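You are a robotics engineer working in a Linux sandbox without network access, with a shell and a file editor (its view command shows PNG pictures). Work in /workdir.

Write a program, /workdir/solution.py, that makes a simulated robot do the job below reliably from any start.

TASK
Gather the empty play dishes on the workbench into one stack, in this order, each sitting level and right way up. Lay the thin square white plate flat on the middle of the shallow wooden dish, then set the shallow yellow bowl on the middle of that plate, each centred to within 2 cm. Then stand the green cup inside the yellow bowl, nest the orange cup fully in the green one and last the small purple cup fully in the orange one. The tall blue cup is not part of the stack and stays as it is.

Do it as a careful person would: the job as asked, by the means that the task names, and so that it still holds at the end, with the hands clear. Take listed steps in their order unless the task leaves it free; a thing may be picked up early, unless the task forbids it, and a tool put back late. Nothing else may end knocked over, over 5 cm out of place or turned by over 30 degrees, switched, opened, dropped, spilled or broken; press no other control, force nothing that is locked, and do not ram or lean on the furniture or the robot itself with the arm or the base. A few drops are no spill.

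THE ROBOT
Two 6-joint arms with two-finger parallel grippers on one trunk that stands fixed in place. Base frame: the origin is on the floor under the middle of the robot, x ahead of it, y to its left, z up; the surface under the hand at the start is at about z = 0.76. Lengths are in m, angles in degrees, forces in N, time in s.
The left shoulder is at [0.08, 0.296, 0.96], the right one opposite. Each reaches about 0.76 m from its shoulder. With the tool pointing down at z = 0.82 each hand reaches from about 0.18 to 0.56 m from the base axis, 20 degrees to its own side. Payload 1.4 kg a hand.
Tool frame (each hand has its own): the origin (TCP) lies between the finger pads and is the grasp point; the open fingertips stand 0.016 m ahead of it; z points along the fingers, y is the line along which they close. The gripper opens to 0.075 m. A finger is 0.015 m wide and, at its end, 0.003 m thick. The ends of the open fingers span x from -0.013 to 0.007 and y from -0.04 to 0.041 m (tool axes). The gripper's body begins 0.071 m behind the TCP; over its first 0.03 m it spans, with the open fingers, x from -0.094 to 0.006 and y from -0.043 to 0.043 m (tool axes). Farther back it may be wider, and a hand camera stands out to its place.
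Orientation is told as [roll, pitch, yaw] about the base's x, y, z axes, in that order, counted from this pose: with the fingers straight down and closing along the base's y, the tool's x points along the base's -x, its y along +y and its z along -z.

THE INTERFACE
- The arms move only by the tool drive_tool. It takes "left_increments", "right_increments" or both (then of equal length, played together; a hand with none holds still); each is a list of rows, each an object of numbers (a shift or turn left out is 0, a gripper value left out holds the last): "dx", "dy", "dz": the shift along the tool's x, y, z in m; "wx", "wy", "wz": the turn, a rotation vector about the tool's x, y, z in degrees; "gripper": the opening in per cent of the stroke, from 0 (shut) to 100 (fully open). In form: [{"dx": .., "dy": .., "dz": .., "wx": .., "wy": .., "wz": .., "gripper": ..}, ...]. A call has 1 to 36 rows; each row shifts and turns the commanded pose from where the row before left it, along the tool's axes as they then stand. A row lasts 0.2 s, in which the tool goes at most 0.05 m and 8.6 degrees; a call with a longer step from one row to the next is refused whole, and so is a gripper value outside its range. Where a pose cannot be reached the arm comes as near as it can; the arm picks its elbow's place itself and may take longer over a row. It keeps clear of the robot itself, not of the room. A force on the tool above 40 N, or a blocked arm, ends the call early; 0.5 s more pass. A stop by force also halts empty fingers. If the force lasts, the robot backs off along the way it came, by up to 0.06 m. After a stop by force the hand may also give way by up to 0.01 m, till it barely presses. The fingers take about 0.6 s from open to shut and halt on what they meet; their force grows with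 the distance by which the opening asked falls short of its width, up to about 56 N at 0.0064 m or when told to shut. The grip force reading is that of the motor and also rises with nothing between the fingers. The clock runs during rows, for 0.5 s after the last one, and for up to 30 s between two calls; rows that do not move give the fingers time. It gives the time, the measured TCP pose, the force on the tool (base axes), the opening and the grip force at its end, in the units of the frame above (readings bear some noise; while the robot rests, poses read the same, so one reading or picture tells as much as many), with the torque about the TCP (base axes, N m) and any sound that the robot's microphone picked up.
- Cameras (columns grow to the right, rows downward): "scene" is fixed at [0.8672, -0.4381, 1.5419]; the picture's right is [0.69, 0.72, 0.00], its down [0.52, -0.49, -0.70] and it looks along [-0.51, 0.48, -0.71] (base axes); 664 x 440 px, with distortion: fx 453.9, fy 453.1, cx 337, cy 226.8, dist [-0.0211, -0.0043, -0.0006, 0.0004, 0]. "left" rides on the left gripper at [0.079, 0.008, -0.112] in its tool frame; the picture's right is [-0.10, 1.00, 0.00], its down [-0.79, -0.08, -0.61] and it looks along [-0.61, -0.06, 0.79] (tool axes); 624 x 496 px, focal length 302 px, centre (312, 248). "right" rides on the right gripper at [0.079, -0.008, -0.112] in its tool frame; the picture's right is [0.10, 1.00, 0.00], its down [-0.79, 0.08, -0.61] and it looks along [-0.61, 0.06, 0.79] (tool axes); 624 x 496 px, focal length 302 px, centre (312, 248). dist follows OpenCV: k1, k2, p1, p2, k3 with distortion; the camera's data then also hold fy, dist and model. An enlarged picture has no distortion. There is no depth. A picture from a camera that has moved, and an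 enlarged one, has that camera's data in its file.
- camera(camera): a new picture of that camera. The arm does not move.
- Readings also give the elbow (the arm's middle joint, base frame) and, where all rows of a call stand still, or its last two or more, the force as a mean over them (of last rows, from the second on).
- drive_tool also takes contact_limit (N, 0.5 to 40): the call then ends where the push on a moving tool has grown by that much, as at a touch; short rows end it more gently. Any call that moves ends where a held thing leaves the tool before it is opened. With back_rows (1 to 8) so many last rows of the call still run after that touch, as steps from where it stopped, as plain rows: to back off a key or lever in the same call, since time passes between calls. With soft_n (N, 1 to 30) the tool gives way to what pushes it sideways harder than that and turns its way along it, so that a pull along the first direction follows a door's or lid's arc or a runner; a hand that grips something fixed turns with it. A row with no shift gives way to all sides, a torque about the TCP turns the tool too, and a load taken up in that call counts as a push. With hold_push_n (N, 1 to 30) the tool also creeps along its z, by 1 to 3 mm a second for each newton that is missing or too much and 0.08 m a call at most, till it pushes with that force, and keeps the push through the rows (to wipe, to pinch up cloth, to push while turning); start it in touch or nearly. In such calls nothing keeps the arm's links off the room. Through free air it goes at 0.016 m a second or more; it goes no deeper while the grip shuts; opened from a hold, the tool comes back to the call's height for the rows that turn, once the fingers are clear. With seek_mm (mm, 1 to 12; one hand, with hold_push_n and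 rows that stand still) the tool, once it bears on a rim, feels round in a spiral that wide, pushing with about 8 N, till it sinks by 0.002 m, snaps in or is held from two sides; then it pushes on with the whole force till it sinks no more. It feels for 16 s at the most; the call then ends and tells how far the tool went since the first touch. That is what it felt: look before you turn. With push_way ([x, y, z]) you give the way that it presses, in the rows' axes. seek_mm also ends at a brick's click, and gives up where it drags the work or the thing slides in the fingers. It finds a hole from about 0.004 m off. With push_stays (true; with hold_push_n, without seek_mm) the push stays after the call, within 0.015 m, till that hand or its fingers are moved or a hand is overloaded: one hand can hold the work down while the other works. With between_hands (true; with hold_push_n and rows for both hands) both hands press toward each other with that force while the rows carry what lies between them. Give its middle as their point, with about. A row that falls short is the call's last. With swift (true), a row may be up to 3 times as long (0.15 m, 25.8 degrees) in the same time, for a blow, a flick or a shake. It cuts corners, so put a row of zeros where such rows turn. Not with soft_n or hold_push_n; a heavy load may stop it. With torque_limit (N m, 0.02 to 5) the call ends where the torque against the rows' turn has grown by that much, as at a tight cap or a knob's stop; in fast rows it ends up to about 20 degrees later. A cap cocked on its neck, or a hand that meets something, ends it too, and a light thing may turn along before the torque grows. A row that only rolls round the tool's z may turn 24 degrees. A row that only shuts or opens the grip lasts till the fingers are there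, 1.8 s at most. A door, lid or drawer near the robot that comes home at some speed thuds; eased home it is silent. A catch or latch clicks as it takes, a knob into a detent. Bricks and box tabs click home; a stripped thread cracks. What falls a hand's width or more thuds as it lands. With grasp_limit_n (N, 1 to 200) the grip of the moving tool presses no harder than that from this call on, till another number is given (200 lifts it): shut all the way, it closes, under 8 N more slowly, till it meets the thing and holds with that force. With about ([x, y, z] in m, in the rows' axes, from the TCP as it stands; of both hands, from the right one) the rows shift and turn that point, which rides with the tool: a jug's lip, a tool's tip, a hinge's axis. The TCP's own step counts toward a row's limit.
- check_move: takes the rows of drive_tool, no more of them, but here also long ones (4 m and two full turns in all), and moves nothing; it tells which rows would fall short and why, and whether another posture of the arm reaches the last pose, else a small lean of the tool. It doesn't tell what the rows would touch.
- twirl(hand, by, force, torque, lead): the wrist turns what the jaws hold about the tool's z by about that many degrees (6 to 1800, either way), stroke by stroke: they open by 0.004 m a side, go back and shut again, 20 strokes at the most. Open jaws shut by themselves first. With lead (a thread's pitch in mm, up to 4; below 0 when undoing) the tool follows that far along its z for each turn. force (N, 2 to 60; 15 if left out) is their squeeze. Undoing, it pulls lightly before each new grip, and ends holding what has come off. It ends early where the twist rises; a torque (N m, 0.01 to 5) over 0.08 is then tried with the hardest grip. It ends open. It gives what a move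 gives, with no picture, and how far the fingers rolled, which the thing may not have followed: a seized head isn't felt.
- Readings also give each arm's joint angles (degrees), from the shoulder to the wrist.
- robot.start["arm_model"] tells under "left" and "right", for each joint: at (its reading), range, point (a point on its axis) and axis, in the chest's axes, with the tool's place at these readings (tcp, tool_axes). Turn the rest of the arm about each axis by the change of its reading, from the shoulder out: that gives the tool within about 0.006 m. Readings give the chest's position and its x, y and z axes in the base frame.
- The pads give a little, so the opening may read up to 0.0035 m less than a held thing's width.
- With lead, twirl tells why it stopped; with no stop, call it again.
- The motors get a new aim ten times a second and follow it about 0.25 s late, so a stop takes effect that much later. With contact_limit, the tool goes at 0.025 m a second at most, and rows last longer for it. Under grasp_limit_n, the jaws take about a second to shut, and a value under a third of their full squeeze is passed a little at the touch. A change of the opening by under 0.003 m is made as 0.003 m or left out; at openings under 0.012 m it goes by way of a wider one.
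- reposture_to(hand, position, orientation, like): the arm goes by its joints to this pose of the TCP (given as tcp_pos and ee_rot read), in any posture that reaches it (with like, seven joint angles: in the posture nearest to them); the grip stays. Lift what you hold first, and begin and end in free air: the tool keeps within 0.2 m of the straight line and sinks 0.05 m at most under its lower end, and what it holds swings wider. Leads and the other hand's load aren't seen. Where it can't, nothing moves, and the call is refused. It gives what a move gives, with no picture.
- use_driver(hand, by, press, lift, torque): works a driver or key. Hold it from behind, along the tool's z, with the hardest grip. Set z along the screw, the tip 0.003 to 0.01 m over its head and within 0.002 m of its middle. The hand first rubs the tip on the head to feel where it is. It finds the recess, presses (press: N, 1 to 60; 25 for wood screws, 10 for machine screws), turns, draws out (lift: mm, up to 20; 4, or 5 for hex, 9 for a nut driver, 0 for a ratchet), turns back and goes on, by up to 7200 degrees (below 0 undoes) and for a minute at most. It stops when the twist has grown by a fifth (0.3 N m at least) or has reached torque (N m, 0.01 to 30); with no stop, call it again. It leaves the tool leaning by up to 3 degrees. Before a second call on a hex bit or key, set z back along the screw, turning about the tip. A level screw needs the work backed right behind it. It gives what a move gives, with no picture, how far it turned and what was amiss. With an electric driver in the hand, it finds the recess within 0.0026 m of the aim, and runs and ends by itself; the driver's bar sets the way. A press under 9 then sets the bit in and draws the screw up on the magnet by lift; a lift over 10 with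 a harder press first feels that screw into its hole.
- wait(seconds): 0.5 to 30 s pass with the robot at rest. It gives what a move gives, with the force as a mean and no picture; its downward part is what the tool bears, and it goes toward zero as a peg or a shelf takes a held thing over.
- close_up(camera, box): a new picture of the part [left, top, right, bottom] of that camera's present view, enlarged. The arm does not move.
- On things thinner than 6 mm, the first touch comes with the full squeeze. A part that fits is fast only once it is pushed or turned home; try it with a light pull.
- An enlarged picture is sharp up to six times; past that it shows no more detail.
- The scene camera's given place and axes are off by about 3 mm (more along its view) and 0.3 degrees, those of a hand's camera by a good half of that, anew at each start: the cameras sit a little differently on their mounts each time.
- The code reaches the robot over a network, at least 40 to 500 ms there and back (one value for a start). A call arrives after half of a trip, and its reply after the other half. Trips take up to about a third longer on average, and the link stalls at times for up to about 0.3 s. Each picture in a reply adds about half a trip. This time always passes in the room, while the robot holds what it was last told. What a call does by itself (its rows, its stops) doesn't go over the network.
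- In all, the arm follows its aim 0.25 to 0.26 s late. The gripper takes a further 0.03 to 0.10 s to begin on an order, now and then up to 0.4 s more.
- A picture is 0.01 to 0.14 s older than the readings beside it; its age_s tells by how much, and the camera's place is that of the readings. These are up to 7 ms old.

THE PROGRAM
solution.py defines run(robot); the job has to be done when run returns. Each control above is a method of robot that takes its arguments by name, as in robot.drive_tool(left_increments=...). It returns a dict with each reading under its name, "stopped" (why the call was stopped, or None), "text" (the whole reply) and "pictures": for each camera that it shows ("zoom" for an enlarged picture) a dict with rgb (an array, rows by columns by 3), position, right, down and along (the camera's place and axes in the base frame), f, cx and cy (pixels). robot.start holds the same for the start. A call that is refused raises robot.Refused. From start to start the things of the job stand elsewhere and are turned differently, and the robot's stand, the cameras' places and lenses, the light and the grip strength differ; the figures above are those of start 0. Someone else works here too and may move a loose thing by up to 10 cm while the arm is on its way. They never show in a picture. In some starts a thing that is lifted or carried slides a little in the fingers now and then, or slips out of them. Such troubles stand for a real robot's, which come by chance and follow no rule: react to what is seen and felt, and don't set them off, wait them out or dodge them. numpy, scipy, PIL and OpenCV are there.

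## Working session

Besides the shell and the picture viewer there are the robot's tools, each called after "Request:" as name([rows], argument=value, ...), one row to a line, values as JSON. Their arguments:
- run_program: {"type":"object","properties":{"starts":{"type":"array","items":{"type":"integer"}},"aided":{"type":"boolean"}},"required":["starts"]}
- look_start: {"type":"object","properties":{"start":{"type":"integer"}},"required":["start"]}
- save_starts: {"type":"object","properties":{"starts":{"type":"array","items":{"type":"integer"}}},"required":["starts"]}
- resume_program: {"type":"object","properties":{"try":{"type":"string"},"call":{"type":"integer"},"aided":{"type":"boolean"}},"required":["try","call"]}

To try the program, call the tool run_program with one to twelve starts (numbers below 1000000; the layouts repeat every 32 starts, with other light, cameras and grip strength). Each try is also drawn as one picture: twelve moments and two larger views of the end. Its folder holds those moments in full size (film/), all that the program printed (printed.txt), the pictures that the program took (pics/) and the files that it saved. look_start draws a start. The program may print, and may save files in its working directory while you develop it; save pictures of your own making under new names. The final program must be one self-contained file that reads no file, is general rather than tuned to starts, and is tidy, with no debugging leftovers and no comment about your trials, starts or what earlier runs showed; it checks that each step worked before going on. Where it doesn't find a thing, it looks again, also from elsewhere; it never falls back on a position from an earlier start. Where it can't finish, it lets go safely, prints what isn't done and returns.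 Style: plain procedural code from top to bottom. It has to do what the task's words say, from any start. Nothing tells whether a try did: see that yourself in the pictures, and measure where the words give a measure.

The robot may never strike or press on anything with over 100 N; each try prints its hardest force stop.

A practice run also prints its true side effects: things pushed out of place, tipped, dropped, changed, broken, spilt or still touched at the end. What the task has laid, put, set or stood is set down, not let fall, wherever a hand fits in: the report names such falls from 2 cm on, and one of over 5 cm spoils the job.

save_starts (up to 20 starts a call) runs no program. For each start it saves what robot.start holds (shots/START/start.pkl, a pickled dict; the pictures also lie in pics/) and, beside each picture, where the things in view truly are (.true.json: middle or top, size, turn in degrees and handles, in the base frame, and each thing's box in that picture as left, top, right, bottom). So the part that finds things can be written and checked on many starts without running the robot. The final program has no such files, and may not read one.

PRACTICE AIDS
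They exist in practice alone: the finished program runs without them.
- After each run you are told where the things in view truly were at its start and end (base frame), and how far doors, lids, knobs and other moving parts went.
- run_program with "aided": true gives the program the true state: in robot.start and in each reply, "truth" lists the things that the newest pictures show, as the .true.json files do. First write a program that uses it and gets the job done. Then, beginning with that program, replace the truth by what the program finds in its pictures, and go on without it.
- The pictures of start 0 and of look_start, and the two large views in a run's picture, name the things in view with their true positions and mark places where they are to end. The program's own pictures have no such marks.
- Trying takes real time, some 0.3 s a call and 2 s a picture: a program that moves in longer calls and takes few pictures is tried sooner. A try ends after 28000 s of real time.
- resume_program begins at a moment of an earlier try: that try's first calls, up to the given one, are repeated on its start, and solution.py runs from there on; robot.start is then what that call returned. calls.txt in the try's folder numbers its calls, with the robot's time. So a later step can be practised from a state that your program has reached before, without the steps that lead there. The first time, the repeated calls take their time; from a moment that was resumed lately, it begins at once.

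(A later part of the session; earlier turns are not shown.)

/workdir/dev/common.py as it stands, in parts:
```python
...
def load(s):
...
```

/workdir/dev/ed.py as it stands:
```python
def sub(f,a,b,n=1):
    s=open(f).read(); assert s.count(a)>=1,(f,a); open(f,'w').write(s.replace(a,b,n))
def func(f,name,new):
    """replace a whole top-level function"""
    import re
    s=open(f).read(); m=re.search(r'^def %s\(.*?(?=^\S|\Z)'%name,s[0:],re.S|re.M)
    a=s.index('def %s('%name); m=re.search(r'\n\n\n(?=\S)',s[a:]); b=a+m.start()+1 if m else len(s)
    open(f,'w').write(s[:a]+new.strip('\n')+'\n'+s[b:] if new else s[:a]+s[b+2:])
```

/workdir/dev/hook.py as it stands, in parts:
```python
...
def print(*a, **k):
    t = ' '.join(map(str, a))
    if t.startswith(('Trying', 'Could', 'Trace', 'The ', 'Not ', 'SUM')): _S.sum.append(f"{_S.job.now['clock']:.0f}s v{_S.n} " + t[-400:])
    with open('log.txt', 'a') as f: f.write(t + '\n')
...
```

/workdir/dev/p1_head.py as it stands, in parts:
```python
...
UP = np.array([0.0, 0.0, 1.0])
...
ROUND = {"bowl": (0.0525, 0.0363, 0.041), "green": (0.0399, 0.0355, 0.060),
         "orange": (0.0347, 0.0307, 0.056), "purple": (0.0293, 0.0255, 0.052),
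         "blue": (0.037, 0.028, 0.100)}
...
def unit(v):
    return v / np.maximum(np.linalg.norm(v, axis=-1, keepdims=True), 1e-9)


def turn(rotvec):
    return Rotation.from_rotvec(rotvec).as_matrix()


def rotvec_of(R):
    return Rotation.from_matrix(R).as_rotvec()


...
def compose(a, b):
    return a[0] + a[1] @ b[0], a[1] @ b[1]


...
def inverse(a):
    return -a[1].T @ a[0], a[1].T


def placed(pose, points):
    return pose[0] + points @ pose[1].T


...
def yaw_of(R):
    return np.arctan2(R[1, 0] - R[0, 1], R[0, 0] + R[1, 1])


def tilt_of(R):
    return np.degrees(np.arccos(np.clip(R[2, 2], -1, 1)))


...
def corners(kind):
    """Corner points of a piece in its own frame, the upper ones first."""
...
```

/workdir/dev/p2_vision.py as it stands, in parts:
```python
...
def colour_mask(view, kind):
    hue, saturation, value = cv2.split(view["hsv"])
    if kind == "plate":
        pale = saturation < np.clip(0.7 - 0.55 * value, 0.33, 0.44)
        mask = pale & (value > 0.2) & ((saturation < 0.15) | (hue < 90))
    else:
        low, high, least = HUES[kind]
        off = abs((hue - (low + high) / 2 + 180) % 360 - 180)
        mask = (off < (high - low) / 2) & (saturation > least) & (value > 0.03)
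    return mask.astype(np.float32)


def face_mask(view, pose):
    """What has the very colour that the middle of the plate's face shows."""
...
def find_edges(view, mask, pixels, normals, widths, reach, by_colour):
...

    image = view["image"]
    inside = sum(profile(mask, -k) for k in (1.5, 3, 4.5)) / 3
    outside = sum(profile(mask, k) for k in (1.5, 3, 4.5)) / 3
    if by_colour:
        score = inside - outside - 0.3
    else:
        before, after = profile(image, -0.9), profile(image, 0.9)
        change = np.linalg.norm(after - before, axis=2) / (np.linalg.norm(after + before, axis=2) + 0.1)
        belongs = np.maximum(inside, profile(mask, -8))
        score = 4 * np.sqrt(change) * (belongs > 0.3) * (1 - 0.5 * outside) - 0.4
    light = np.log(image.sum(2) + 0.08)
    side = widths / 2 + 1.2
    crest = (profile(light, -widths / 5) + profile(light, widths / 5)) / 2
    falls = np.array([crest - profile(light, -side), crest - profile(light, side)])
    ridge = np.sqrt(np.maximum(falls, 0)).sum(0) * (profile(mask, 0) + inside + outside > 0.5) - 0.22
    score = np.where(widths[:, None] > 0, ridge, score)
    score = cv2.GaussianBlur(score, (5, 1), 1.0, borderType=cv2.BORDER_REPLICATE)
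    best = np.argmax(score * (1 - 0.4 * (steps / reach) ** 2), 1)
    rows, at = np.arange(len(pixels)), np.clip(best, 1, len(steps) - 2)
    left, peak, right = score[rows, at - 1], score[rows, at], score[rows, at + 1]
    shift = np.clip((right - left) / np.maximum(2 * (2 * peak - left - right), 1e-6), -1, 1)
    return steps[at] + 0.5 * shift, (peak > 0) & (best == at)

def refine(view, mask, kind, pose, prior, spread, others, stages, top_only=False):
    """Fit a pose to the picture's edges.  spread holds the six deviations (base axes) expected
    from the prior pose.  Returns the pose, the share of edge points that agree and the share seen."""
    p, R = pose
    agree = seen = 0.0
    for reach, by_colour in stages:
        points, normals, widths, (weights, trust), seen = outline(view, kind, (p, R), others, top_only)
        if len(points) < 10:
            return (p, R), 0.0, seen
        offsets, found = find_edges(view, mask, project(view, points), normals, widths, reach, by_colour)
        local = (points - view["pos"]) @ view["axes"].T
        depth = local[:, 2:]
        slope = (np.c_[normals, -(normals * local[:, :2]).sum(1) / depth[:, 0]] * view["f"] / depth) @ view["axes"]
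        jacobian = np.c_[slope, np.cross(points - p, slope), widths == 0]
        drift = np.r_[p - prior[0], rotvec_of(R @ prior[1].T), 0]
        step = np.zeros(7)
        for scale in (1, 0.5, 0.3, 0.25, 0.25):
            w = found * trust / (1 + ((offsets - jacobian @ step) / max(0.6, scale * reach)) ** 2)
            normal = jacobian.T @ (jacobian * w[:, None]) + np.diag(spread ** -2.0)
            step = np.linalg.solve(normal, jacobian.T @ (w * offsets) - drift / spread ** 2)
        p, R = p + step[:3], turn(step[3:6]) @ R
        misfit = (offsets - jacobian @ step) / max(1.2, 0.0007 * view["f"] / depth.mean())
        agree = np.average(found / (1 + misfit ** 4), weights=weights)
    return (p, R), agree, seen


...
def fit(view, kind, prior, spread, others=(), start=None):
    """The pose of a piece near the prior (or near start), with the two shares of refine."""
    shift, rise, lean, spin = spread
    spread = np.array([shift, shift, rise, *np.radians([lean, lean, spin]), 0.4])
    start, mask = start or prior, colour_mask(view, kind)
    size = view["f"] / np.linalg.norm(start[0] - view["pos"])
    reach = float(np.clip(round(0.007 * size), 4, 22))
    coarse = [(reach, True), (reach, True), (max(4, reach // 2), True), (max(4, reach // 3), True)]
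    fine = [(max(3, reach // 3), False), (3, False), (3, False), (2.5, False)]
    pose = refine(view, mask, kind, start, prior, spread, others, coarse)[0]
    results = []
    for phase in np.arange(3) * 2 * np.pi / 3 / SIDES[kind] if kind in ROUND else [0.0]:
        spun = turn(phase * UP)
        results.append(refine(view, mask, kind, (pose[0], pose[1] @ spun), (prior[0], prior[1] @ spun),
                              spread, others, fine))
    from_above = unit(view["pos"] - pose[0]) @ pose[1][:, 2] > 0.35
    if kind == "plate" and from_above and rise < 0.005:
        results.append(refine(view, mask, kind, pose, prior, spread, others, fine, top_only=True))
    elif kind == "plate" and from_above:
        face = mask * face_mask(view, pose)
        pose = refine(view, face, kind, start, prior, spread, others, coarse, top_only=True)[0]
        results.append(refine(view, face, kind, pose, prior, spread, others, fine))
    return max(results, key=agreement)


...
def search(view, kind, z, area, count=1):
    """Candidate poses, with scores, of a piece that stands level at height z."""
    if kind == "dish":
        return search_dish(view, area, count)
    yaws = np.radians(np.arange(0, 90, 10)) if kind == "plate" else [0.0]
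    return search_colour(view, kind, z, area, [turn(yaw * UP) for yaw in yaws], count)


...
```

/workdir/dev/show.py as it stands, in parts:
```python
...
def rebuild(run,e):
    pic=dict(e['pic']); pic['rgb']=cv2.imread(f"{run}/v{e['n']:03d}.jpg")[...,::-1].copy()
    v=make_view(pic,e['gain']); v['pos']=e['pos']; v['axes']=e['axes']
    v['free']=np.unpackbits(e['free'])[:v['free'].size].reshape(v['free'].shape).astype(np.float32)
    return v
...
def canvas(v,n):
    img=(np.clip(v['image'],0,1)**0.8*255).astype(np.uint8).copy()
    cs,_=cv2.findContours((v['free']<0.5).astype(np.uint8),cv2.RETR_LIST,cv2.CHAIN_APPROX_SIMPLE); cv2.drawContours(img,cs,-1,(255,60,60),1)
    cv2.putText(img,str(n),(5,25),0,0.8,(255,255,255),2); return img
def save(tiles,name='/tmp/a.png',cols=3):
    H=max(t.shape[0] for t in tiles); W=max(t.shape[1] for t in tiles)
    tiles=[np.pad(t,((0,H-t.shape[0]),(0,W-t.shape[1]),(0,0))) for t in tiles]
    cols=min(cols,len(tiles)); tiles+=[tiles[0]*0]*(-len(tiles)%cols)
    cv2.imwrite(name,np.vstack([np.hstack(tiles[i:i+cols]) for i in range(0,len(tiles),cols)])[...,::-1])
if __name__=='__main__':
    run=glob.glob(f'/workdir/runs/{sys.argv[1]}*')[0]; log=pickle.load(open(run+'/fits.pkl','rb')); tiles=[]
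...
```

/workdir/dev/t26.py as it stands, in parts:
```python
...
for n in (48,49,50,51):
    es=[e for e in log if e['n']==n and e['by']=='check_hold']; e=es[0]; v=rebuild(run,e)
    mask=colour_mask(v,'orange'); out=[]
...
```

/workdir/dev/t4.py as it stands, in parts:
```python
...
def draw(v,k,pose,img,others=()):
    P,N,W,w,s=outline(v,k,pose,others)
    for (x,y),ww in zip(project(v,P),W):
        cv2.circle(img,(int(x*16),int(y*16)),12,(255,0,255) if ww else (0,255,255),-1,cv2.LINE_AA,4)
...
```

View /tmp/a.png

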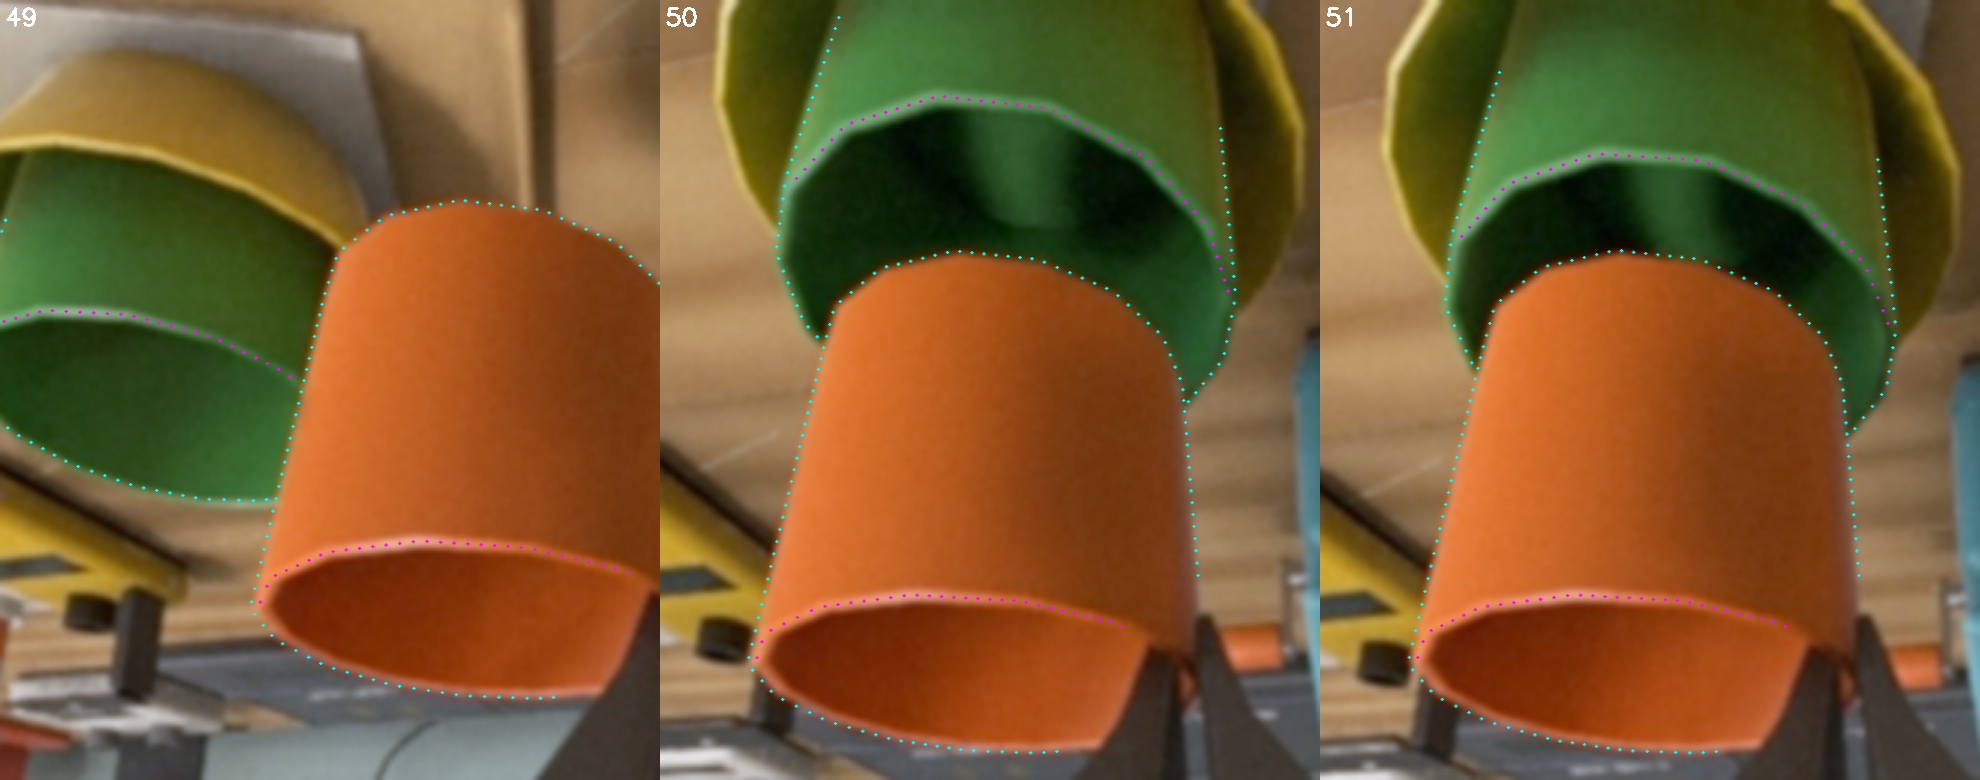

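```bash
cd /workdir/dev; ls ../runs/040_start105 | head -20 | tr '\n' ' '; cat > t27.py <<'E'
import sys,pickle,glob,re
exec(open('/workdir/dev/show.py').read().split("if __name__")[0])
np.set_printoptions(precision=1,suppress=True,linewidth=200)
best=lambda L:max(L,key=lambda x:x['result'][1])
rows=[]
for run in sorted(sum((glob.glob(f'/workdir/runs/{a}*') for a in sys.argv[1:]),[])):
    try: log=pickle.load(open(run+'/fits.pkl','rb'))
    except Exception: continue
    W=[e for e in log if e['by']=='watch_plate' and e['kind']=='plate']
    if not W: continue
    n=W[-1]['n']; w=best([e for e in W if e['n']==n]); R=w['result'][0][1]
    after=[e for e in log if e['n']>n and e['kind']=='plate' and e['by'] in('still_there','measure')]
    dish=[e for e in log if e['n']>n and e['kind']=='dish']
    if not after or not dish: continue
    a=best([e for e in after if e['n']==after[0]['n']]); d=best([e for e in dish if e['n']==dish[0]['n']])
    ahead=unit(R[:,2]*[1,1,0]); side=np.cross(UP,ahead); slope=tilt_of(R)
    est=a['result'][0][0]-d['result'][0][0]
    tr=np.array(a['T']['plate']['centre'])-a['T']['dish']['centre'] if a['T'] else est
    cam=unit((w['pos']-d['result'][0][0])); ch=unit(cam*[1,1,0])
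    # which side is the hand on
    at=[l for l in open(run+'/log.txt') if 'let_plate_down:grip' in l]
    at=np.array(re.search(r'at \[(.*?)\]',at[0]).group(1).split(),float)/1000 if at else d['result'][0][0]
    sg=np.sign((at-d['result'][0][0])@side)
    verr=(placed(w['result'][0],0.002*UP)-d['result'][0][0]-(np.array(w['T']['plate']['centre'])-w['T']['dish']['centre']+0.006*UP)) if w['T'] else np.zeros(3)
    yaw=(np.degrees(yaw_of(a['result'][0][1])-np.arctan2(ahead[1],ahead[0]))+45)%90-45
    print(f"{run[-12:]:>13} slope {slope:.0f} final ahead {tr@ahead*1000:5.1f} tohand {tr@side*sg*1000:5.1f} |{np.hypot(*tr[:2])*1000:3.0f}| yaw {yaw*sg:5.1f} | watch err ahead {verr@ahead*1000:5.1f} tohand {verr@side*sg*1000:5.1f} z {verr[2]*1000:5.1f} | est err {np.hypot(*(est-tr)[:2])*1000:.0f}")
    rows.append([tr@ahead*1000,tr@side*sg*1000,yaw*sg])
print(np.mean(rows,0),np.std(rows,0))
E
python3 t27.py 028 031 032 038 039 040
```

```text
calls.txt film film.png fits.pkl log.txt pics printed.txt solution.py v001.jpg v002.jpg v003.jpg v004.jpg v005.jpg v006.jpg v007.jpg v008.jpg v009.jpg v010.jpg v011.jpg v012.jpg  /028_start17 slope 54 final ahead  11.1 tohand  -6.3 | 13| yaw  -3.8 | watch err ahead  -1.9 tohand  -0.3 z  -1.5 | est err 0
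 /028_start20 slope 46 final ahead   9.4 tohand  -3.0 | 10| yaw -10.0 | watch err ahead  -1.0 tohand  -0.6 z  -0.6 | est err 0
 /028_start21 slope 62 final ahead   8.5 tohand  -5.0 | 10| yaw  -9.6 | watch err ahead  -0.7 tohand   0.3 z  -0.6 | est err 1
 /028_start22 slope 54 final ahead   7.5 tohand   2.1 |  8| yaw -11.8 | watch err ahead  -0.5 tohand   0.3 z  -2.0 | est err 1
 /028_start23 slope 55 final ahead   6.1 tohand   2.7 |  7| yaw -10.3 | watch err ahead   0.0 tohand  -1.9 z  -0.4 | est err 1
 /028_start24 slope 49 final ahead   5.9 tohand  -1.3 |  6| yaw  -8.4 | watch err ahead  -0.6 tohand   0.2 z   0.4 | est err 1
 /028_start25 slope 60 final ahead  11.8 tohand  -4.2 | 13| yaw  -3.7 | watch err ahead  -1.3 tohand  -0.4 z  -1.1 | est err 1
 /028_start26 slope 62 final ahead  11.5 tohand  -3.4 | 12| yaw  -4.0 | watch err ahead  -0.7 tohand  -0.0 z  -0.3 | est err 0
 /031_start14 slope 60 final ahead  10.5 tohand  -3.3 | 11| yaw  -5.2 | watch err ahead   0.0 tohand   0.6 z  -1.4 | est err 1
 /031_start18 slope 61 final ahead  14.2 tohand  -6.9 | 16| yaw   0.3 | watch err ahead  -1.6 tohand   0.3 z  -1.6 | est err 1
 /031_start19 slope 54 final ahead   7.1 tohand  -0.0 |  7| yaw  -8.0 | watch err ahead  -1.4 tohand   0.5 z  -1.1 | est err 0
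 /031_start21 slope 60 final ahead   9.0 tohand  -5.9 | 11| yaw  -9.7 | watch err ahead  -1.5 tohand   1.1 z  -0.2 | est err 1
 /031_start22 slope 54 final ahead   5.1 tohand   3.8 |  6| yaw -15.8 | watch err ahead  -0.2 tohand   0.5 z  -2.6 | est err 0
 /031_start27 slope 53 final ahead  10.7 tohand  -7.4 | 13| yaw  -4.1 | watch err ahead  -2.2 tohand   0.8 z  -2.0 | est err 1
 /031_start28 slope 45 final ahead   6.9 tohand   1.0 |  7| yaw -10.2 | watch err ahead   0.2 tohand  -1.3 z   1.0 | est err 1
 /031_start31 slope 48 final ahead   5.7 tohand   1.4 |  6| yaw  -7.3 | watch err ahead   0.2 tohand  -0.2 z  -0.7 | est err 1
 /032_start18 slope 60 final ahead  11.7 tohand  -4.4 | 13| yaw  -4.7 | watch err ahead  -2.2 tohand  -0.7 z  -1.1 | est err 1
 /032_start21 slope 59 final ahead   8.7 tohand  -7.3 | 11| yaw  -9.9 | watch err ahead  -2.6 tohand   0.2 z  -0.1 | est err 0
 /032_start22 slope 54 final ahead   7.7 tohand  -2.9 |  8| yaw -11.9 | watch err ahead  -0.2 tohand   0.4 z  -1.8 | est err 1
 /032_start26 slope 62 final ahead  13.4 tohand  -6.8 | 15| yaw  -2.4 | watch err ahead  -0.7 tohand  -0.1 z  -0.7 | est err 1
 /032_start28 slope 45 final ahead   5.2 tohand  -1.2 |  5| yaw -12.9 | watch err ahead  -0.3 tohand  -1.0 z   0.9 | est err 1
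 /032_start31 slope 47 final ahead   4.3 tohand   3.9 |  6| yaw -12.3 | watch err ahead  -1.4 tohand   0.4 z  -1.0 | est err 1
 /038_start21 slope 59 final ahead  10.1 tohand  -3.9 | 11| yaw  -9.4 | watch err ahead  -1.8 tohand   1.0 z  -0.9 | est err 1
 /038_start22 slope 54 final ahead   8.6 tohand   0.3 |  9| yaw  -7.9 | watch err ahead  -0.9 tohand   0.6 z  -2.1 | est err 1
 /038_start24 slope 48 final ahead   6.6 tohand  -2.5 |  7| yaw  -9.0 | watch err ahead  -0.4 tohand  -0.3 z   0.1 | est err 0
 /038_start26 slope 62 final ahead   9.6 tohand  -2.9 | 10| yaw  -7.2 | watch err ahead  -1.2 tohand   0.2 z  -1.1 | est err 1
 /038_start28 slope 45 final ahead   6.1 tohand  -0.2 |  6| yaw -13.6 | watch err ahead  -0.1 tohand  -1.1 z   0.4 | est err 1
 /038_start31 slope 48 final ahead   4.4 tohand   0.8 |  4| yaw  -9.2 | watch err ahead  -0.8 tohand  -0.3 z  -1.2 | est err 1
 /039_start22 slope 54 final ahead   9.2 tohand   1.0 |  9| yaw  -7.7 | watch err ahead  -0.8 tohand   0.1 z  -0.7 | est err 1
 /039_start24 slope 49 final ahead   9.5 tohand  -3.3 | 10| yaw  -8.0 | watch err ahead  -0.1 tohand   0.1 z  -0.0 | est err 1
 /039_start33 slope 55 final ahead   3.4 tohand   6.8 |  8| yaw -11.4 | watch err ahead  -1.6 tohand   0.0 z  -0.1 | est err 1
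 /039_start35 slope 54 final ahead   9.8 tohand  -3.2 | 10| yaw  -7.0 | watch err ahead  -0.4 tohand   0.4 z  -0.5 | est err 1
 /039_start36 slope 61 final ahead   9.0 tohand  -0.9 |  9| yaw  -7.0 | watch err ahead  -0.6 tohand   0.5 z  -0.2 | est err 0
 /039_start45 slope 58 final ahead   6.1 tohand   0.5 |  6| yaw -11.4 | watch err ahead   2.8 tohand  -1.0 z  -0.1 | est err 1
 /039_start46 slope 61 final ahead   7.8 tohand  -1.7 |  8| yaw  -8.4 | watch err ahead   1.3 tohand   0.0 z  -0.7 | est err 2
 /039_start61 slope 53 final ahead   6.6 tohand  -2.5 |  7| yaw -12.0 | watch err ahead  -0.7 tohand   0.1 z  -0.2 | est err 1
 040_start100 slope 54 final ahead   4.0 tohand  -3.7 |  5| yaw -12.7 | watch err ahead   0.0 tohand   0.0 z   0.0 | est err 0
 040_start101 slope 48 final ahead  11.5 tohand  -4.3 | 12| yaw  -4.1 | watch err ahead   0.0 tohand   0.0 z   0.0 | est err 0
 040_start102 slope 47 final ahead   9.1 tohand  -0.5 |  9| yaw -10.5 | watch err ahead   0.0 tohand   0.0 z   0.0 | est err 0
 040_start103 slope 62 final ahead   9.5 tohand  -3.4 | 10| yaw  -6.6 | watch err ahead   0.0 tohand  -0.0 z   0.0 | est err 0
 040_start105 slope 55 final ahead  14.6 tohand  -9.9 | 18| yaw   0.6 | watch err ahead   0.0 tohand  -0.0 z   0.0 | est err 0
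 040_start106 slope 56 final ahead   9.4 tohand  -1.7 | 10| yaw  -7.2 | watch err ahead   0.0 tohand  -0.0 z   0.0 | est err 0
 040_start107 slope 61 final ahead  12.6 tohand  -7.3 | 15| yaw  -3.1 | watch err ahead   0.0 tohand  -0.0 z   0.0 | est err 0
[ 8.6 -2.3 -8.1] [2.8 3.5 3.6]
```

```bash
cd /workdir/dev; cat > bench.py <<'E'
import sys,pickle,glob,os,time
from multiprocessing import Pool
exec(open('/workdir/dev/show.py').read().split("if __name__")[0])
np.set_printoptions(precision=1,suppress=True,linewidth=200)
cv2.setNumThreads(1)
best=lambda L:max(L,key=lambda x:x['result'][1])
def cases(pats):
    out=[]
    for run in sorted(sum((glob.glob(f'/workdir/runs/{a}*') for a in pats),[])):
        try: log=pickle.load(open(run+'/fits.pkl','rb'))
        except Exception: continue
        for n in sorted({e['n'] for e in log if e['by']=='check_hold'}):
            h=[e for e in log if e['n']==n and e['by']=='check_hold']; s=[e for e in log if e['n']==n and e['by']=='sight']
            if not s or not h[0]['T'] or s[0]['kind'] not in h[0]['T']: continue
            H,S=best(h),best(s)
            if H['result'][1]<0.5 or S['result'][1]<0.45: continue
            out.append((run,n,dict(H,prior=h[0]['prior']),S))
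    return out
def centre(k,pose): return placed(pose,corners(k)[:,2].max()/2*UP)
def score(v,H,S,h,s):
    est=centre(H['kind'],h)-centre(S['kind'],s); tr=np.array(H['T'][H['kind']]['centre'])-H['T'][S['kind']]['centre']
    ray=unit(centre(H['kind'],h)-v['pos']); e=(est-tr)*1000
    return [e@unit(ray*[1,1,0]),e@unit(np.cross(UP,ray)),e[2],-ray[2],np.hypot(*tr[:2])*1000]
def report(C,res,name):
    res=np.array(res); line=name
    for k in ('bowl','green','orange','purple'):
        m=np.array([c[2]['kind']==k for c in C])&(res[:,4]<25); r=res[m]; hz=np.hypot(r[:,0],r[:,1])
        line+=f"\n  {k:6s} n{m.sum()} along {r[:,0].mean():.1f}+-{r[:,0].std():.1f} across {r[:,1].std():.1f} z {r[:,2].mean():.1f}+-{r[:,2].std():.1f} | horiz 90% {np.percentile(hz,90):.1f} max {np.sort(hz)[-3:]}"
    print(line)
if __name__=='__main__':
    C=cases(['022','027','028','031','032','038','039']); pickle.dump(C,open('/tmp/cases.pkl','wb'))
    report(C,[score(dict(pos=H['pos']),H,S,H['result'][0],S['result'][0]) for _,_,H,S in C],'logged')
E
python3 bench.py
```

```text
logged
  bowl   n136 along -1.9+-2.4 across 1.0 z 1.2+-3.7 | horiz 90% 5.9 max [7.2 7.5 7.6]
  green  n429 along 0.2+-1.5 across 0.9 z 0.6+-1.3 | horiz 90% 2.5 max [ 6.9  8.1 10. ]
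  orange n141 along -1.7+-1.4 across 1.1 z 1.0+-1.2 | horiz 90% 3.7 max [4.8 5.6 6.1]
  purple n152 along 0.2+-1.6 across 0.9 z -1.1+-1.3 | horiz 90% 2.8 max [5.5 5.8 6.1]
```

```bash
cd /workdir/dev; cat > bench2.py <<'E'
exec(open('/workdir/dev/bench.py').read().split("if __name__")[0])
C=pickle.load(open('/tmp/cases.pkl','rb'))
C=[c for c in C if np.hypot(*(np.array(c[2]['T'][c[2]['kind']]['centre'])-c[2]['T'][c[3]['kind']]['centre'])[:2])<0.025]
C=[c for i,c in enumerate(C) if c[2]['kind']!='green' or i%3==0]
def one(c):
    run,n,H,S=c; v=rebuild(run,H)
    h=fit(v,H['kind'],H['prior'],(0.004,0.004,5,10),H['others'])
    s=fit(v,S['kind'],S['prior'],S['spread'],S['others'],S['start'])
    return score(v,H,S,h[0],s[0])+[h[1],s[1]]
def variant(name,*subs):
    src=open('/workdir/dev/p1_head.py').read()+open('/workdir/dev/p2_vision.py').read()
    for a,b in subs:
        assert a in src,a
        src=src.replace(a,b)
    exec(src,globals()); t=time.time()
    with Pool(2) as p: res=p.map(one,C,8)
    report(C,res,f"{name} ({time.time()-t:.0f}s) agree {np.mean(res,0)[5:]*100}"); return np.array(res)
E
cat > v.py <<'E'
exec(open('/workdir/dev/bench2.py').read())
variant('base')
variant('bias.1',("spin]), 0.4])","spin]), 0.1])"))
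variant('bias.01',("spin]), 0.4])","spin]), 0.01])"))
E
python3 v.py; python3 -c "
import json
for t in json.load(open('/workdir/shots/100/pics/000_scene.true.json')):
    print(t['name'],t.get('size'))" 2>&1 | head -12
```

```text
Traceback (most recent call last):
  File "<string>", line 4, in <module>
    print(t['name'],t.get('size'))
          ~^^^^^^^^
TypeError: string indices must be integers, not 'str'Traceback (most recent call last):
  File "/workdir/dev/v.py", line 1, in <module>
    exec(open('/workdir/dev/bench2.py').read())
    ~~~~^^^^^^^^^^^^^^^^^^^^^^^^^^^^^^^^^^^^^^^
  File "<string>", line 1, in <module>
  File "<string>", line 3
    exec(open('/workdir/dev/show.py').read().split("
                                                   ^
SyntaxError: unterminated string literal (detected at line 3)
```

```bash
cd /workdir/dev; sed -i '1s/.*/exec(open("\/workdir\/dev\/bench.py").read().split("\\nif __name__")[0])/' bench2.py; python3 v.py; python3 -c "
import json
d=json.load(open('/workdir/shots/100/pics/000_scene.true.json'))
L=[v for v in d.values() if isinstance(v,list)][0]
for t in L: print(t['name'],t.get('size'))" 2>&1 | head -12
```

```text
base (73s) agree [89.4 89.3]
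  bowl   n136 along -1.8+-2.4 across 1.0 z 1.1+-3.7 | horiz 90% 5.9 max [7.3 7.4 7.6]
  green  n141 along 0.2+-1.3 across 0.9 z 0.7+-1.3 | horiz 90% 2.4 max [3.3 3.6 5.2]
  orange n141 along -1.7+-1.5 across 1.1 z 0.9+-1.3 | horiz 90% 3.6 max [5.  5.3 5.5]
  purple n152 along 0.3+-1.4 across 0.9 z -1.2+-1.5 | horiz 90% 2.5 max [4.9 5.6 6.1]
bias.1 (71s) agree [89.3 89. ]
  bowl   n136 along -1.7+-2.4 across 1.0 z 1.2+-3.8 | horiz 90% 5.9 max [7.1 7.4 7.8]
  green  n141 along 0.1+-1.4 across 0.9 z 0.8+-1.3 | horiz 90% 2.3 max [4.  5.2 5.6]
  orange n141 along -1.7+-1.4 across 1.1 z 0.9+-1.2 | horiz 90% 3.6 max [4.8 5.1 5.2]
  purple n152 along 0.3+-1.4 across 0.9 z -1.2+-1.5 | horiz 90% 2.6 max [5.6 5.8 5.9]
bias.01 (72s) agree [89.3 89.1]
  bowl   n136 along -1.7+-2.4 across 1.0 z 1.2+-3.9 | horiz 90% 5.9 max [7.1 7.4 7.8]
  green  n141 along 0.1+-1.3 across 0.9 z 0.8+-1.3 | horiz 90% 2.3 max [3.9 5.2 5.4]
  orange n141 along -1.7+-1.4 across 1.1 z 1.0+-1.2 | horiz 90% 3.6 max [4.8 5.1 5.5]
  purple n152 along 0.3+-1.4 across 0.9 z -1.2+-1.5 | horiz 90% 2.5 max [5.6 5.8 5.9]
art tile [0.09, 0.09, 0.004]
coin dish [0.13, 0.13, 0.012]
bubble trough [0.106, 0.103, 0.041]
big nesting cup [0.08, 0.078, 0.06]
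bubble cup [0.054, 0.054]
middle nesting cup [0.07, 0.068, 0.056]
nest cup [0.05, 0.05]
small nesting cup [0.06, 0.058, 0.052]
nest cup [0.043, 0.043]
plastic cup [0.074, 0.072, 0.1]
```

```bash
cd /workdir/dev; python3 - <<'E'
exec(open('ed.py').read())
f='p2_vision.py'
sub(f,"jacobian = np.c_[slope, np.cross(points - p, slope), widths == 0]","jacobian = np.c_[slope, np.cross(points - p, slope)]")
sub(f,"rotvec_of(R @ prior[1].T), 0]","rotvec_of(R @ prior[1].T)]")
sub(f,"step = np.zeros(7)","step = np.zeros(6)")
sub(f,"turn(step[3:6])","turn(step[3:])")
sub(f,"spin]), 0.4])","spin])])")
sub('bench.py',"        m=np.array([c[2]['kind']==k for c in C])&(res[:,4]<25); r=res[m]; hz=np.hypot(r[:,0],r[:,1])\n","        m=np.array([c[2]['kind']==k for c in C])&(res[:,4]<25); r=res[m]; hz=np.hypot(r[:,0],r[:,1])\n        if not m.any(): continue\n        if r.shape[1]>5: k+=f' a{r[:,5].mean()*100:.1f}/{r[:,6].mean()*100:.1f}'\n")
E
cat > v.py <<'E'
exec(open('/workdir/dev/bench2.py').read())
C=[c for c in C if c[2]['kind'] in('orange','purple')]
variant('base')
O='(0.0347, 0.0307, 0.056)'
variant('o35/31',(O,'(0.035, 0.031, 0.056)'))
variant('o35/305',(O,'(0.035, 0.0305, 0.056)'))
variant('o347/h57',(O,'(0.0347, 0.0307, 0.057)'))
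variant('nonorm',("/ (np.linalg.norm(after + before, axis=2) + 0.1)","/ (np.linalg.norm(after + before, axis=2).mean(1, keepdims=True) + 0.1)"))
E
python3 v.py
```

```text
base (37s) agree [91.4 89.2]
  orange a91.6/89.7 n141 along -1.7+-1.4 across 1.1 z 1.0+-1.2 | horiz 90% 3.6 max [4.9 5.2 5.4]
  purple a91.2/88.7 n152 along 0.3+-1.4 across 0.9 z -1.2+-1.5 | horiz 90% 2.5 max [5.4 5.8 5.9]
o35/31 (40s) agree [91.3 89.3]
  orange a91.4/90.0 n141 along -1.0+-1.3 across 1.1 z 0.6+-1.3 | horiz 90% 3.1 max [4.  4.6 6. ]
  purple a91.1/88.6 n152 along -0.7+-1.4 across 0.9 z -0.4+-1.5 | horiz 90% 2.8 max [4.7 4.8 5.1]
o35/305 (46s) agree [91.  89.1]
  orange a90.9/89.8 n141 along -1.6+-1.6 across 1.1 z 0.8+-1.4 | horiz 90% 3.7 max [5.2 5.3 5.8]
  purple a91.1/88.4 n152 along -0.7+-1.4 across 0.9 z -0.4+-1.5 | horiz 90% 2.9 max [4.7 4.8 5. ]
o347/h57 (43s) agree [91.3 89.2]
  orange a91.3/89.7 n141 along -1.1+-1.3 across 1.1 z 0.3+-1.2 | horiz 90% 3.2 max [4.  4.3 4.5]
  purple a91.3/88.8 n152 along 0.3+-1.4 across 0.9 z -0.7+-1.5 | horiz 90% 2.6 max [5.7 6.1 6.3]
nonorm (43s) agree [92.3 89.4]
  orange a92.5/90.6 n141 along -1.3+-1.3 across 1.1 z 0.7+-1.2 | horiz 90% 3.1 max [4.6 4.8 5. ]
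  purple a92.1/88.4 n152 along -0.0+-1.4 across 1.0 z -0.6+-1.4 | horiz 90% 2.6 max [5.3 5.3 5.4]
```

```bash
cd /workdir/dev; python3 - <<'E'
exec(open('ed.py').read())
sub('p2_vision.py','''        change = np.linalg.norm(after - before, axis=2) / (np.linalg.norm(after + before, axis=2) + 0.1)
''','''        brightness = np.linalg.norm(after + before, axis=2).mean(1, keepdims=True)
        change = np.linalg.norm(after - before, axis=2) / (brightness + 0.1)
''')
sub('p1_head.py','(0.0347, 0.0307, 0.056)','(0.0349, 0.031, 0.056)')
E
cat > t28.py <<'E'
import sys,pickle,glob
exec(open('/workdir/dev/show.py').read().split("if __name__")[0])
np.set_printoptions(precision=2,suppress=True,linewidth=200)
run='/workdir/runs/040_start103'; log=pickle.load(open(run+'/fits.pkl','rb'))
for n,pts in ((51,[(285,156),(270,152),(300,168),(285,135),(200,150),(178,200),(260,190),(200,220)]),(54,[(270,152),(285,158),(100,200),(420,150),(178,200)])):
    e=[e for e in log if e['n']==n][0]; v=rebuild(run,e); raw=cv2.imread(f"{run}/v{n:03d}.jpg")[...,::-1]
    print('gain',e['gain'])
    for x,y in pts: print(n,x,y,raw[y,x],v['hsv'][y,x])
    print((raw[...,0]>248).mean())
# statistics of exposure over all runs
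for run in sorted(glob.glob('/workdir/runs/0[234]*')):
    try: log=pickle.load(open(run+'/fits.pkl','rb'))
    except Exception: continue
    es=[e for e in log if e['by']=='check_hold' and e['kind']=='orange']
    if es:
        raw=cv2.imread(f"{run}/v{es[0]['n']:03d}.jpg")[...,::-1]; f=(raw[...,0]>248).mean()
        if f>0.03: print(run[-12:],f"{f:.2f} a{es[0]['result'][1]:.2f}",end='; ')
E
python3 t28.py
```

```text
gain [1.   1.06 1.18]
51 285 156 [254 163  80] [29.31  0.63  0.99]
51 270 152 [255 158  75] [28.23  0.66  1.  ]
51 300 168 [251 172  93] [30.78  0.56  0.99]
51 285 135 [251 182 113] [29.93  0.47  0.99]
51 200 150 [177 121  70] [29.31  0.53  0.7 ]
51 178 200 [240 103  31] [21.31  0.85  0.93]
51 260 190 [232 101  49] [16.47  0.74  0.92]
51 200 220 [184  65   9] [19.88  0.94  0.72]
0.3076632289081886
gain [1.   1.06 1.16]
54 270 152 [250 144  58] [27.78  0.73  0.99]
54 285 158 [255 157  63] [30.71  0.71  1.  ]
54 100 200 [253 187 109] [33.99  0.5   1.  ]
54 420 150 [253 247 185] [72.13  0.18  1.03]
54 178 200 [255 133  50] [25.5   0.77  0.99]
0.37289986559139787
040_start103 0.31 a0.71; 
```

```bash
cd /workdir/dev; python3 - <<'E'
exec(open('ed.py').read())
f='p2_vision.py'
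sub(f,'''        mask = (off < (high - low) / 2) & (saturation > least) & (value > 0.03)
''','''        mask = (off < (high - low) / 2) & (saturation > least) & (value > 0.03)
    if kind == "orange":
        # Where glare fills the red channel, orange turns paler and towards yellow.
        mask |= (value > 0.95) & (hue < 33) & (saturation > 0.57)
''')
sub(f,'''    results = []
    for phase in''','''    results = [refine(view, mask, kind, start, prior, spread, others, fine[:1] + fine)] if kind in ROUND else []
    for phase in''')
E
cat > t29.py <<'E'
import sys,pickle,glob
exec(open('/workdir/dev/show.py').read().split("if __name__")[0])
np.set_printoptions(precision=1,suppress=True,linewidth=200)
def go(run,ns):
    run='/workdir/runs/'+run; log=pickle.load(open(run+'/fits.pkl','rb')); P=None
    for n in ns:
        e=[e for e in log if e['n']==n and e['by']=='check_hold'][0]; v=rebuild(run,e); cam=(v['pos'],v['axes'].T)
        P=P or compose(inverse(cam),e['prior'])
        r=fit(v,e['kind'],compose(cam,P),e['spread'],e['others']); q=compose(inverse(P),compose(inverse(cam),r[0]))
        print(n,f"a{r[1]:.2f}",placed(q,0.028*UP)*1000-28*UP,np.degrees(rotvec_of(q[1])), f"{np.linalg.norm(placed(r[0],0.028*UP)-v['pos'])*1000:.1f}")
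go('040_start103',range(51,56)); go('040_start105',range(48,53))
E
python3 t29.py; cat > v.py <<'E'
exec(open('/workdir/dev/bench2.py').read())
r=variant('new'); pickle.dump((C,r),open('/tmp/r.pkl','wb'))
E
python3 v.py
```

```text
51 a0.93 [ 0.5 -0.3  0.9] [-0.7 -1.  15.3] 171.5
52 a0.95 [ 0.3 -0.4  0.6] [ 0.  -0.4 -3.7] 171.8
53 a0.95 [-0.  -0.5  0.3] [-0.4  0.8 -3.9] 171.9
54 a0.94 [ 0.  -0.8  0.5] [-0.8  0.4 17.8] 171.7
55 a0.97 [ 0.2 -0.7  0.3] [-0.8  0.5 17.2] 171.9
48 a0.95 [-2.1 -5.3 -0.2] [ 0.5  0.4 30.7] 163.1
49 a0.99 [-0.5 -3.8  1.6] [-0.4  1.2 10. ] 160.2
50 a0.96 [ 0.  -3.5  1.8] [-0.3  1.2 31.6] 159.6
51 a0.98 [ 0.1 -3.4  1.9] [-0.3  1.2 32.2] 159.5
52 a0.77 [-0.2 -3.2  2.4] [ 0.1  1.9 10.8] 159.4
new (97s) agree [90.5 89.9]
  bowl a83.8/93.0 n136 along -1.6+-2.4 across 1.0 z 1.0+-3.8 | horiz 90% 5.9 max [7.5 7.5 7.6]
  green a92.1/87.0 n141 along -0.0+-1.2 across 0.8 z 0.9+-1.2 | horiz 90% 2.2 max [3.  3.4 5.1]
  orange a93.5/90.9 n141 along -0.8+-1.1 across 1.1 z 0.4+-1.2 | horiz 90% 2.8 max [3.6 3.9 4.6]
  purple a92.3/88.7 n152 along -0.8+-1.3 across 0.9 z -0.1+-1.1 | horiz 90% 2.8 max [4.7 4.7 5. ]
```

```bash
cd /workdir/dev; grep 'pick_out *dish\|still_ther dish' ../runs/040_start102/log.txt | awk '{print $1,$2,$5,$7}' | uniq | tr '\n' ';'; echo; for r in ../runs/03[1289]_* ../runs/040_*; do grep 'pick_out *dish' $r/log.txt | head -3 | awk '{printf "%s ",$5}'; echo -n '| '; done; echo; for r in ../runs/03[1289]_* ../runs/040_*; do grep 'still_ther dish' $r/log.txt | awk '{if($5>m[$1])m[$1]=$5} END{x=1;for(k in m) if(m[k]<x)x=m[k]; printf "%s ",x}'; done
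```

```text
v005 pick_out 0.92 1.00;v022 still_ther 0.96 1.00;v037 still_ther 0.94 0.78;v037 still_ther 0.47 0.77;v053 still_ther 0.77 0.77;v053 still_ther 0.43 0.75;v061 still_ther 0.92 0.77;v073 still_ther 0.91 0.77;v073 still_ther 0.67 0.73;v081 still_ther 0.00 0.03;v082 pick_out 0.48 1.00;v083 pick_out 0.53 1.00;v084 pick_out 0.51 1.00;v085 pick_out 0.51 1.00;v086 pick_out 0.35 1.00;v087 pick_out 0.55 0.89;v091 still_ther 0.52 0.59;v091 still_ther 0.54 0.58;v094 still_ther 0.53 0.63;v097 still_ther 0.58 0.88;v097 still_ther 0.57 0.88;v100 still_ther 0.56 0.89;v103 still_ther 0.58 0.88;v103 still_ther 0.57 0.88;v106 still_ther 0.55 0.88;v106 still_ther 0.54 0.88;v109 still_ther 0.57 0.87;v109 still_ther 0.58 0.87;v112 still_ther 0.60 0.88;v112 still_ther 0.59 0.88;
0.95 | 0.83 | 0.68 0.24 0.45 | 0.91 | 0.95 | 0.95 | 0.93 | 0.79 0.34 0.32 | 0.85 | 0.91 | 0.95 | 0.93 | 0.93 | 0.79 0.35 0.33 | 0.91 | 0.95 | 0.95 | 0.93 | 0.93 | 0.79 0.35 0.33 | 0.95 | 0.95 | 0.91 | 0.88 | 0.96 | 0.72 0.64 0.27 | 0.90 | 0.86 | 0.92 | 0.93 | 0.92 0.48 0.53 | 0.96 | 0.47 0.55 0.45 | 0.91 | 0.88 | 0.95 | 
0.89 0.84 0.61 0.94 0.93 0.94 0.90 0.87 0.84 0.87 0.93 0.92 0.93 0.86 0.87 0.77 0.76 0.92 0.92 0.88 0.92 0.91 0.88 0.73 0.93 0.59 0.96 0.87 0.77 0.89  0.93 0.47 0.57 0.87 0.87 
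```

```bash
cd /workdir/dev; cat > t30.py <<'E'
exec(open('/workdir/dev/bench.py').read().split("\nif __name__")[0])
T=[];F=[]
for run in sorted(glob.glob('/workdir/runs/0[234]*')):
    try: log=pickle.load(open(run+'/fits.pkl','rb'))
    except Exception: continue
    ns=sorted({e['n'] for e in log if e['kind']=='dish' and e['by'] in('pick_out','still_there')})
    good=[]
    for n in ns:
        e=best([e for e in log if e['n']==n and e['kind']=='dish'])
        tr=np.array(e['T']['dish']['centre']) if 'dish' in e['T'] else {'102':np.array([.562,.05]),'104':np.array([.534,.059]),'105':np.array([.53,-.009]),'106':np.array([.519,-.071])}.get(run[-3:])
        if tr is None or e['result'][2]<0.3: continue
        d=np.hypot(*(e['result'][0][0][:2]-tr[:2]))
        if d<0.016: good.append((run,e))
        elif d>0.04 and e['by']=='pick_out': F.append((run,e))
    if good: T+=[min(good,key=lambda g:g[1]['result'][1]),good[0]]
print(len(T),len(F))
def one(c):
    run,e=c; v=rebuild(run,e); return fit(v,'dish',e['prior'],e['spread'],e['others'],e['start'])[1]
for thr in ('0.22','0.3','0.4','0.5'):
    src=open('p2_vision.py').read().replace('> 0.5) - 0.22','> 0.5) - '+thr); exec(src)
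    with Pool(2) as p: a=np.array(p.map(one,T)); b=np.array(p.map(one,F))
    print(thr,'true',np.sort(a)[:10]*100,np.median(a)*100,'false',np.sort(b)[::-1][:10]*100)
print([(T[i][0][-11:],T[i][1]['n']) for i in np.argsort(a)[:6]])
E
python3 t30.py
```

```text
106 40
0.22 true [55.  57.3 59.6 60.7 69.9 69.9 72.2 72.6 72.6 75.3] 90.02570756805258 false [62.9 58.1 56.2 54.4 52.3 49.9 48.5 48.5 48.4 47.1]
0.3 true [55.  57.4 59.4 60.4 69.8 69.9 71.7 72.  72.6 74.4] 89.93990276987316 false [61.6 50.4 48.2 48.1 48.  47.  44.5 44.2 43.  41.8]
0.4 true [54.6 56.9 58.5 60.5 68.1 69.3 71.3 71.8 72.4 74.4] 89.25881490224363 false [57.6 47.2 47.1 47.1 45.7 44.2 40.8 40.1 40.  35.7]
0.5 true [54.5 55.3 57.1 60.4 68.  68.2 71.2 71.5 72.3 74.2] 88.65237575854708 false [52.5 45.3 45.3 45.2 43.1 43.1 32.7 32.5 30.6 28.8]
[('027_start19', 109), ('40_start105', 54), ('039_start45', 46), ('031_start19', 46), ('031_start19', 3), ('027_start19', 3)]
```

```bash
cd /workdir/dev; sed -i "s/('0.22','0.3','0.4','0.5')/('0.6','0.7','0.8')/" t30.py; cat >> t30.py <<'E'
tiles=[]
for run,e in [T[i] for i in np.argsort(a)[:4]]+[F[i] for i in np.argsort(-b)[:2]]:
    v=rebuild(run,e); img=canvas(v,e['n']); draw(v,'dish',e['result'][0],img,e['others']); tiles.append(img)
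save(tiles)
E
python3 t30.py
```

```text
106 40
0.6 true [54.2 54.3 56.1 60.4 68.7 69.4 70.9 71.1 72.2 72.7] 87.88670061702977 false [48.  42.5 37.3 28.2 28.  27.6 26.4 23.  22.5 22. ]
0.7 true [53.7 54.  54.1 58.9 66.1 66.1 67.4 71.1 71.7 72. ] 85.81558077275527 false [40.8 36.2 36.2 36.  36.  35.7 25.9 25.5 25.5 25.5]
0.8 true [52.3 52.8 53.1 58.1 59.  62.5 62.5 65.2 65.2 68.1] 83.27157798647644 false [28.3 25.8 24.3 24.1 23.5 22.9 20.4 20.4 20.4 19.6]
[('40_start105', 54), ('027_start19', 109), ('039_start45', 46), ('039_start45', 3), ('031_start19', 46), ('027_start17', 3)]
```

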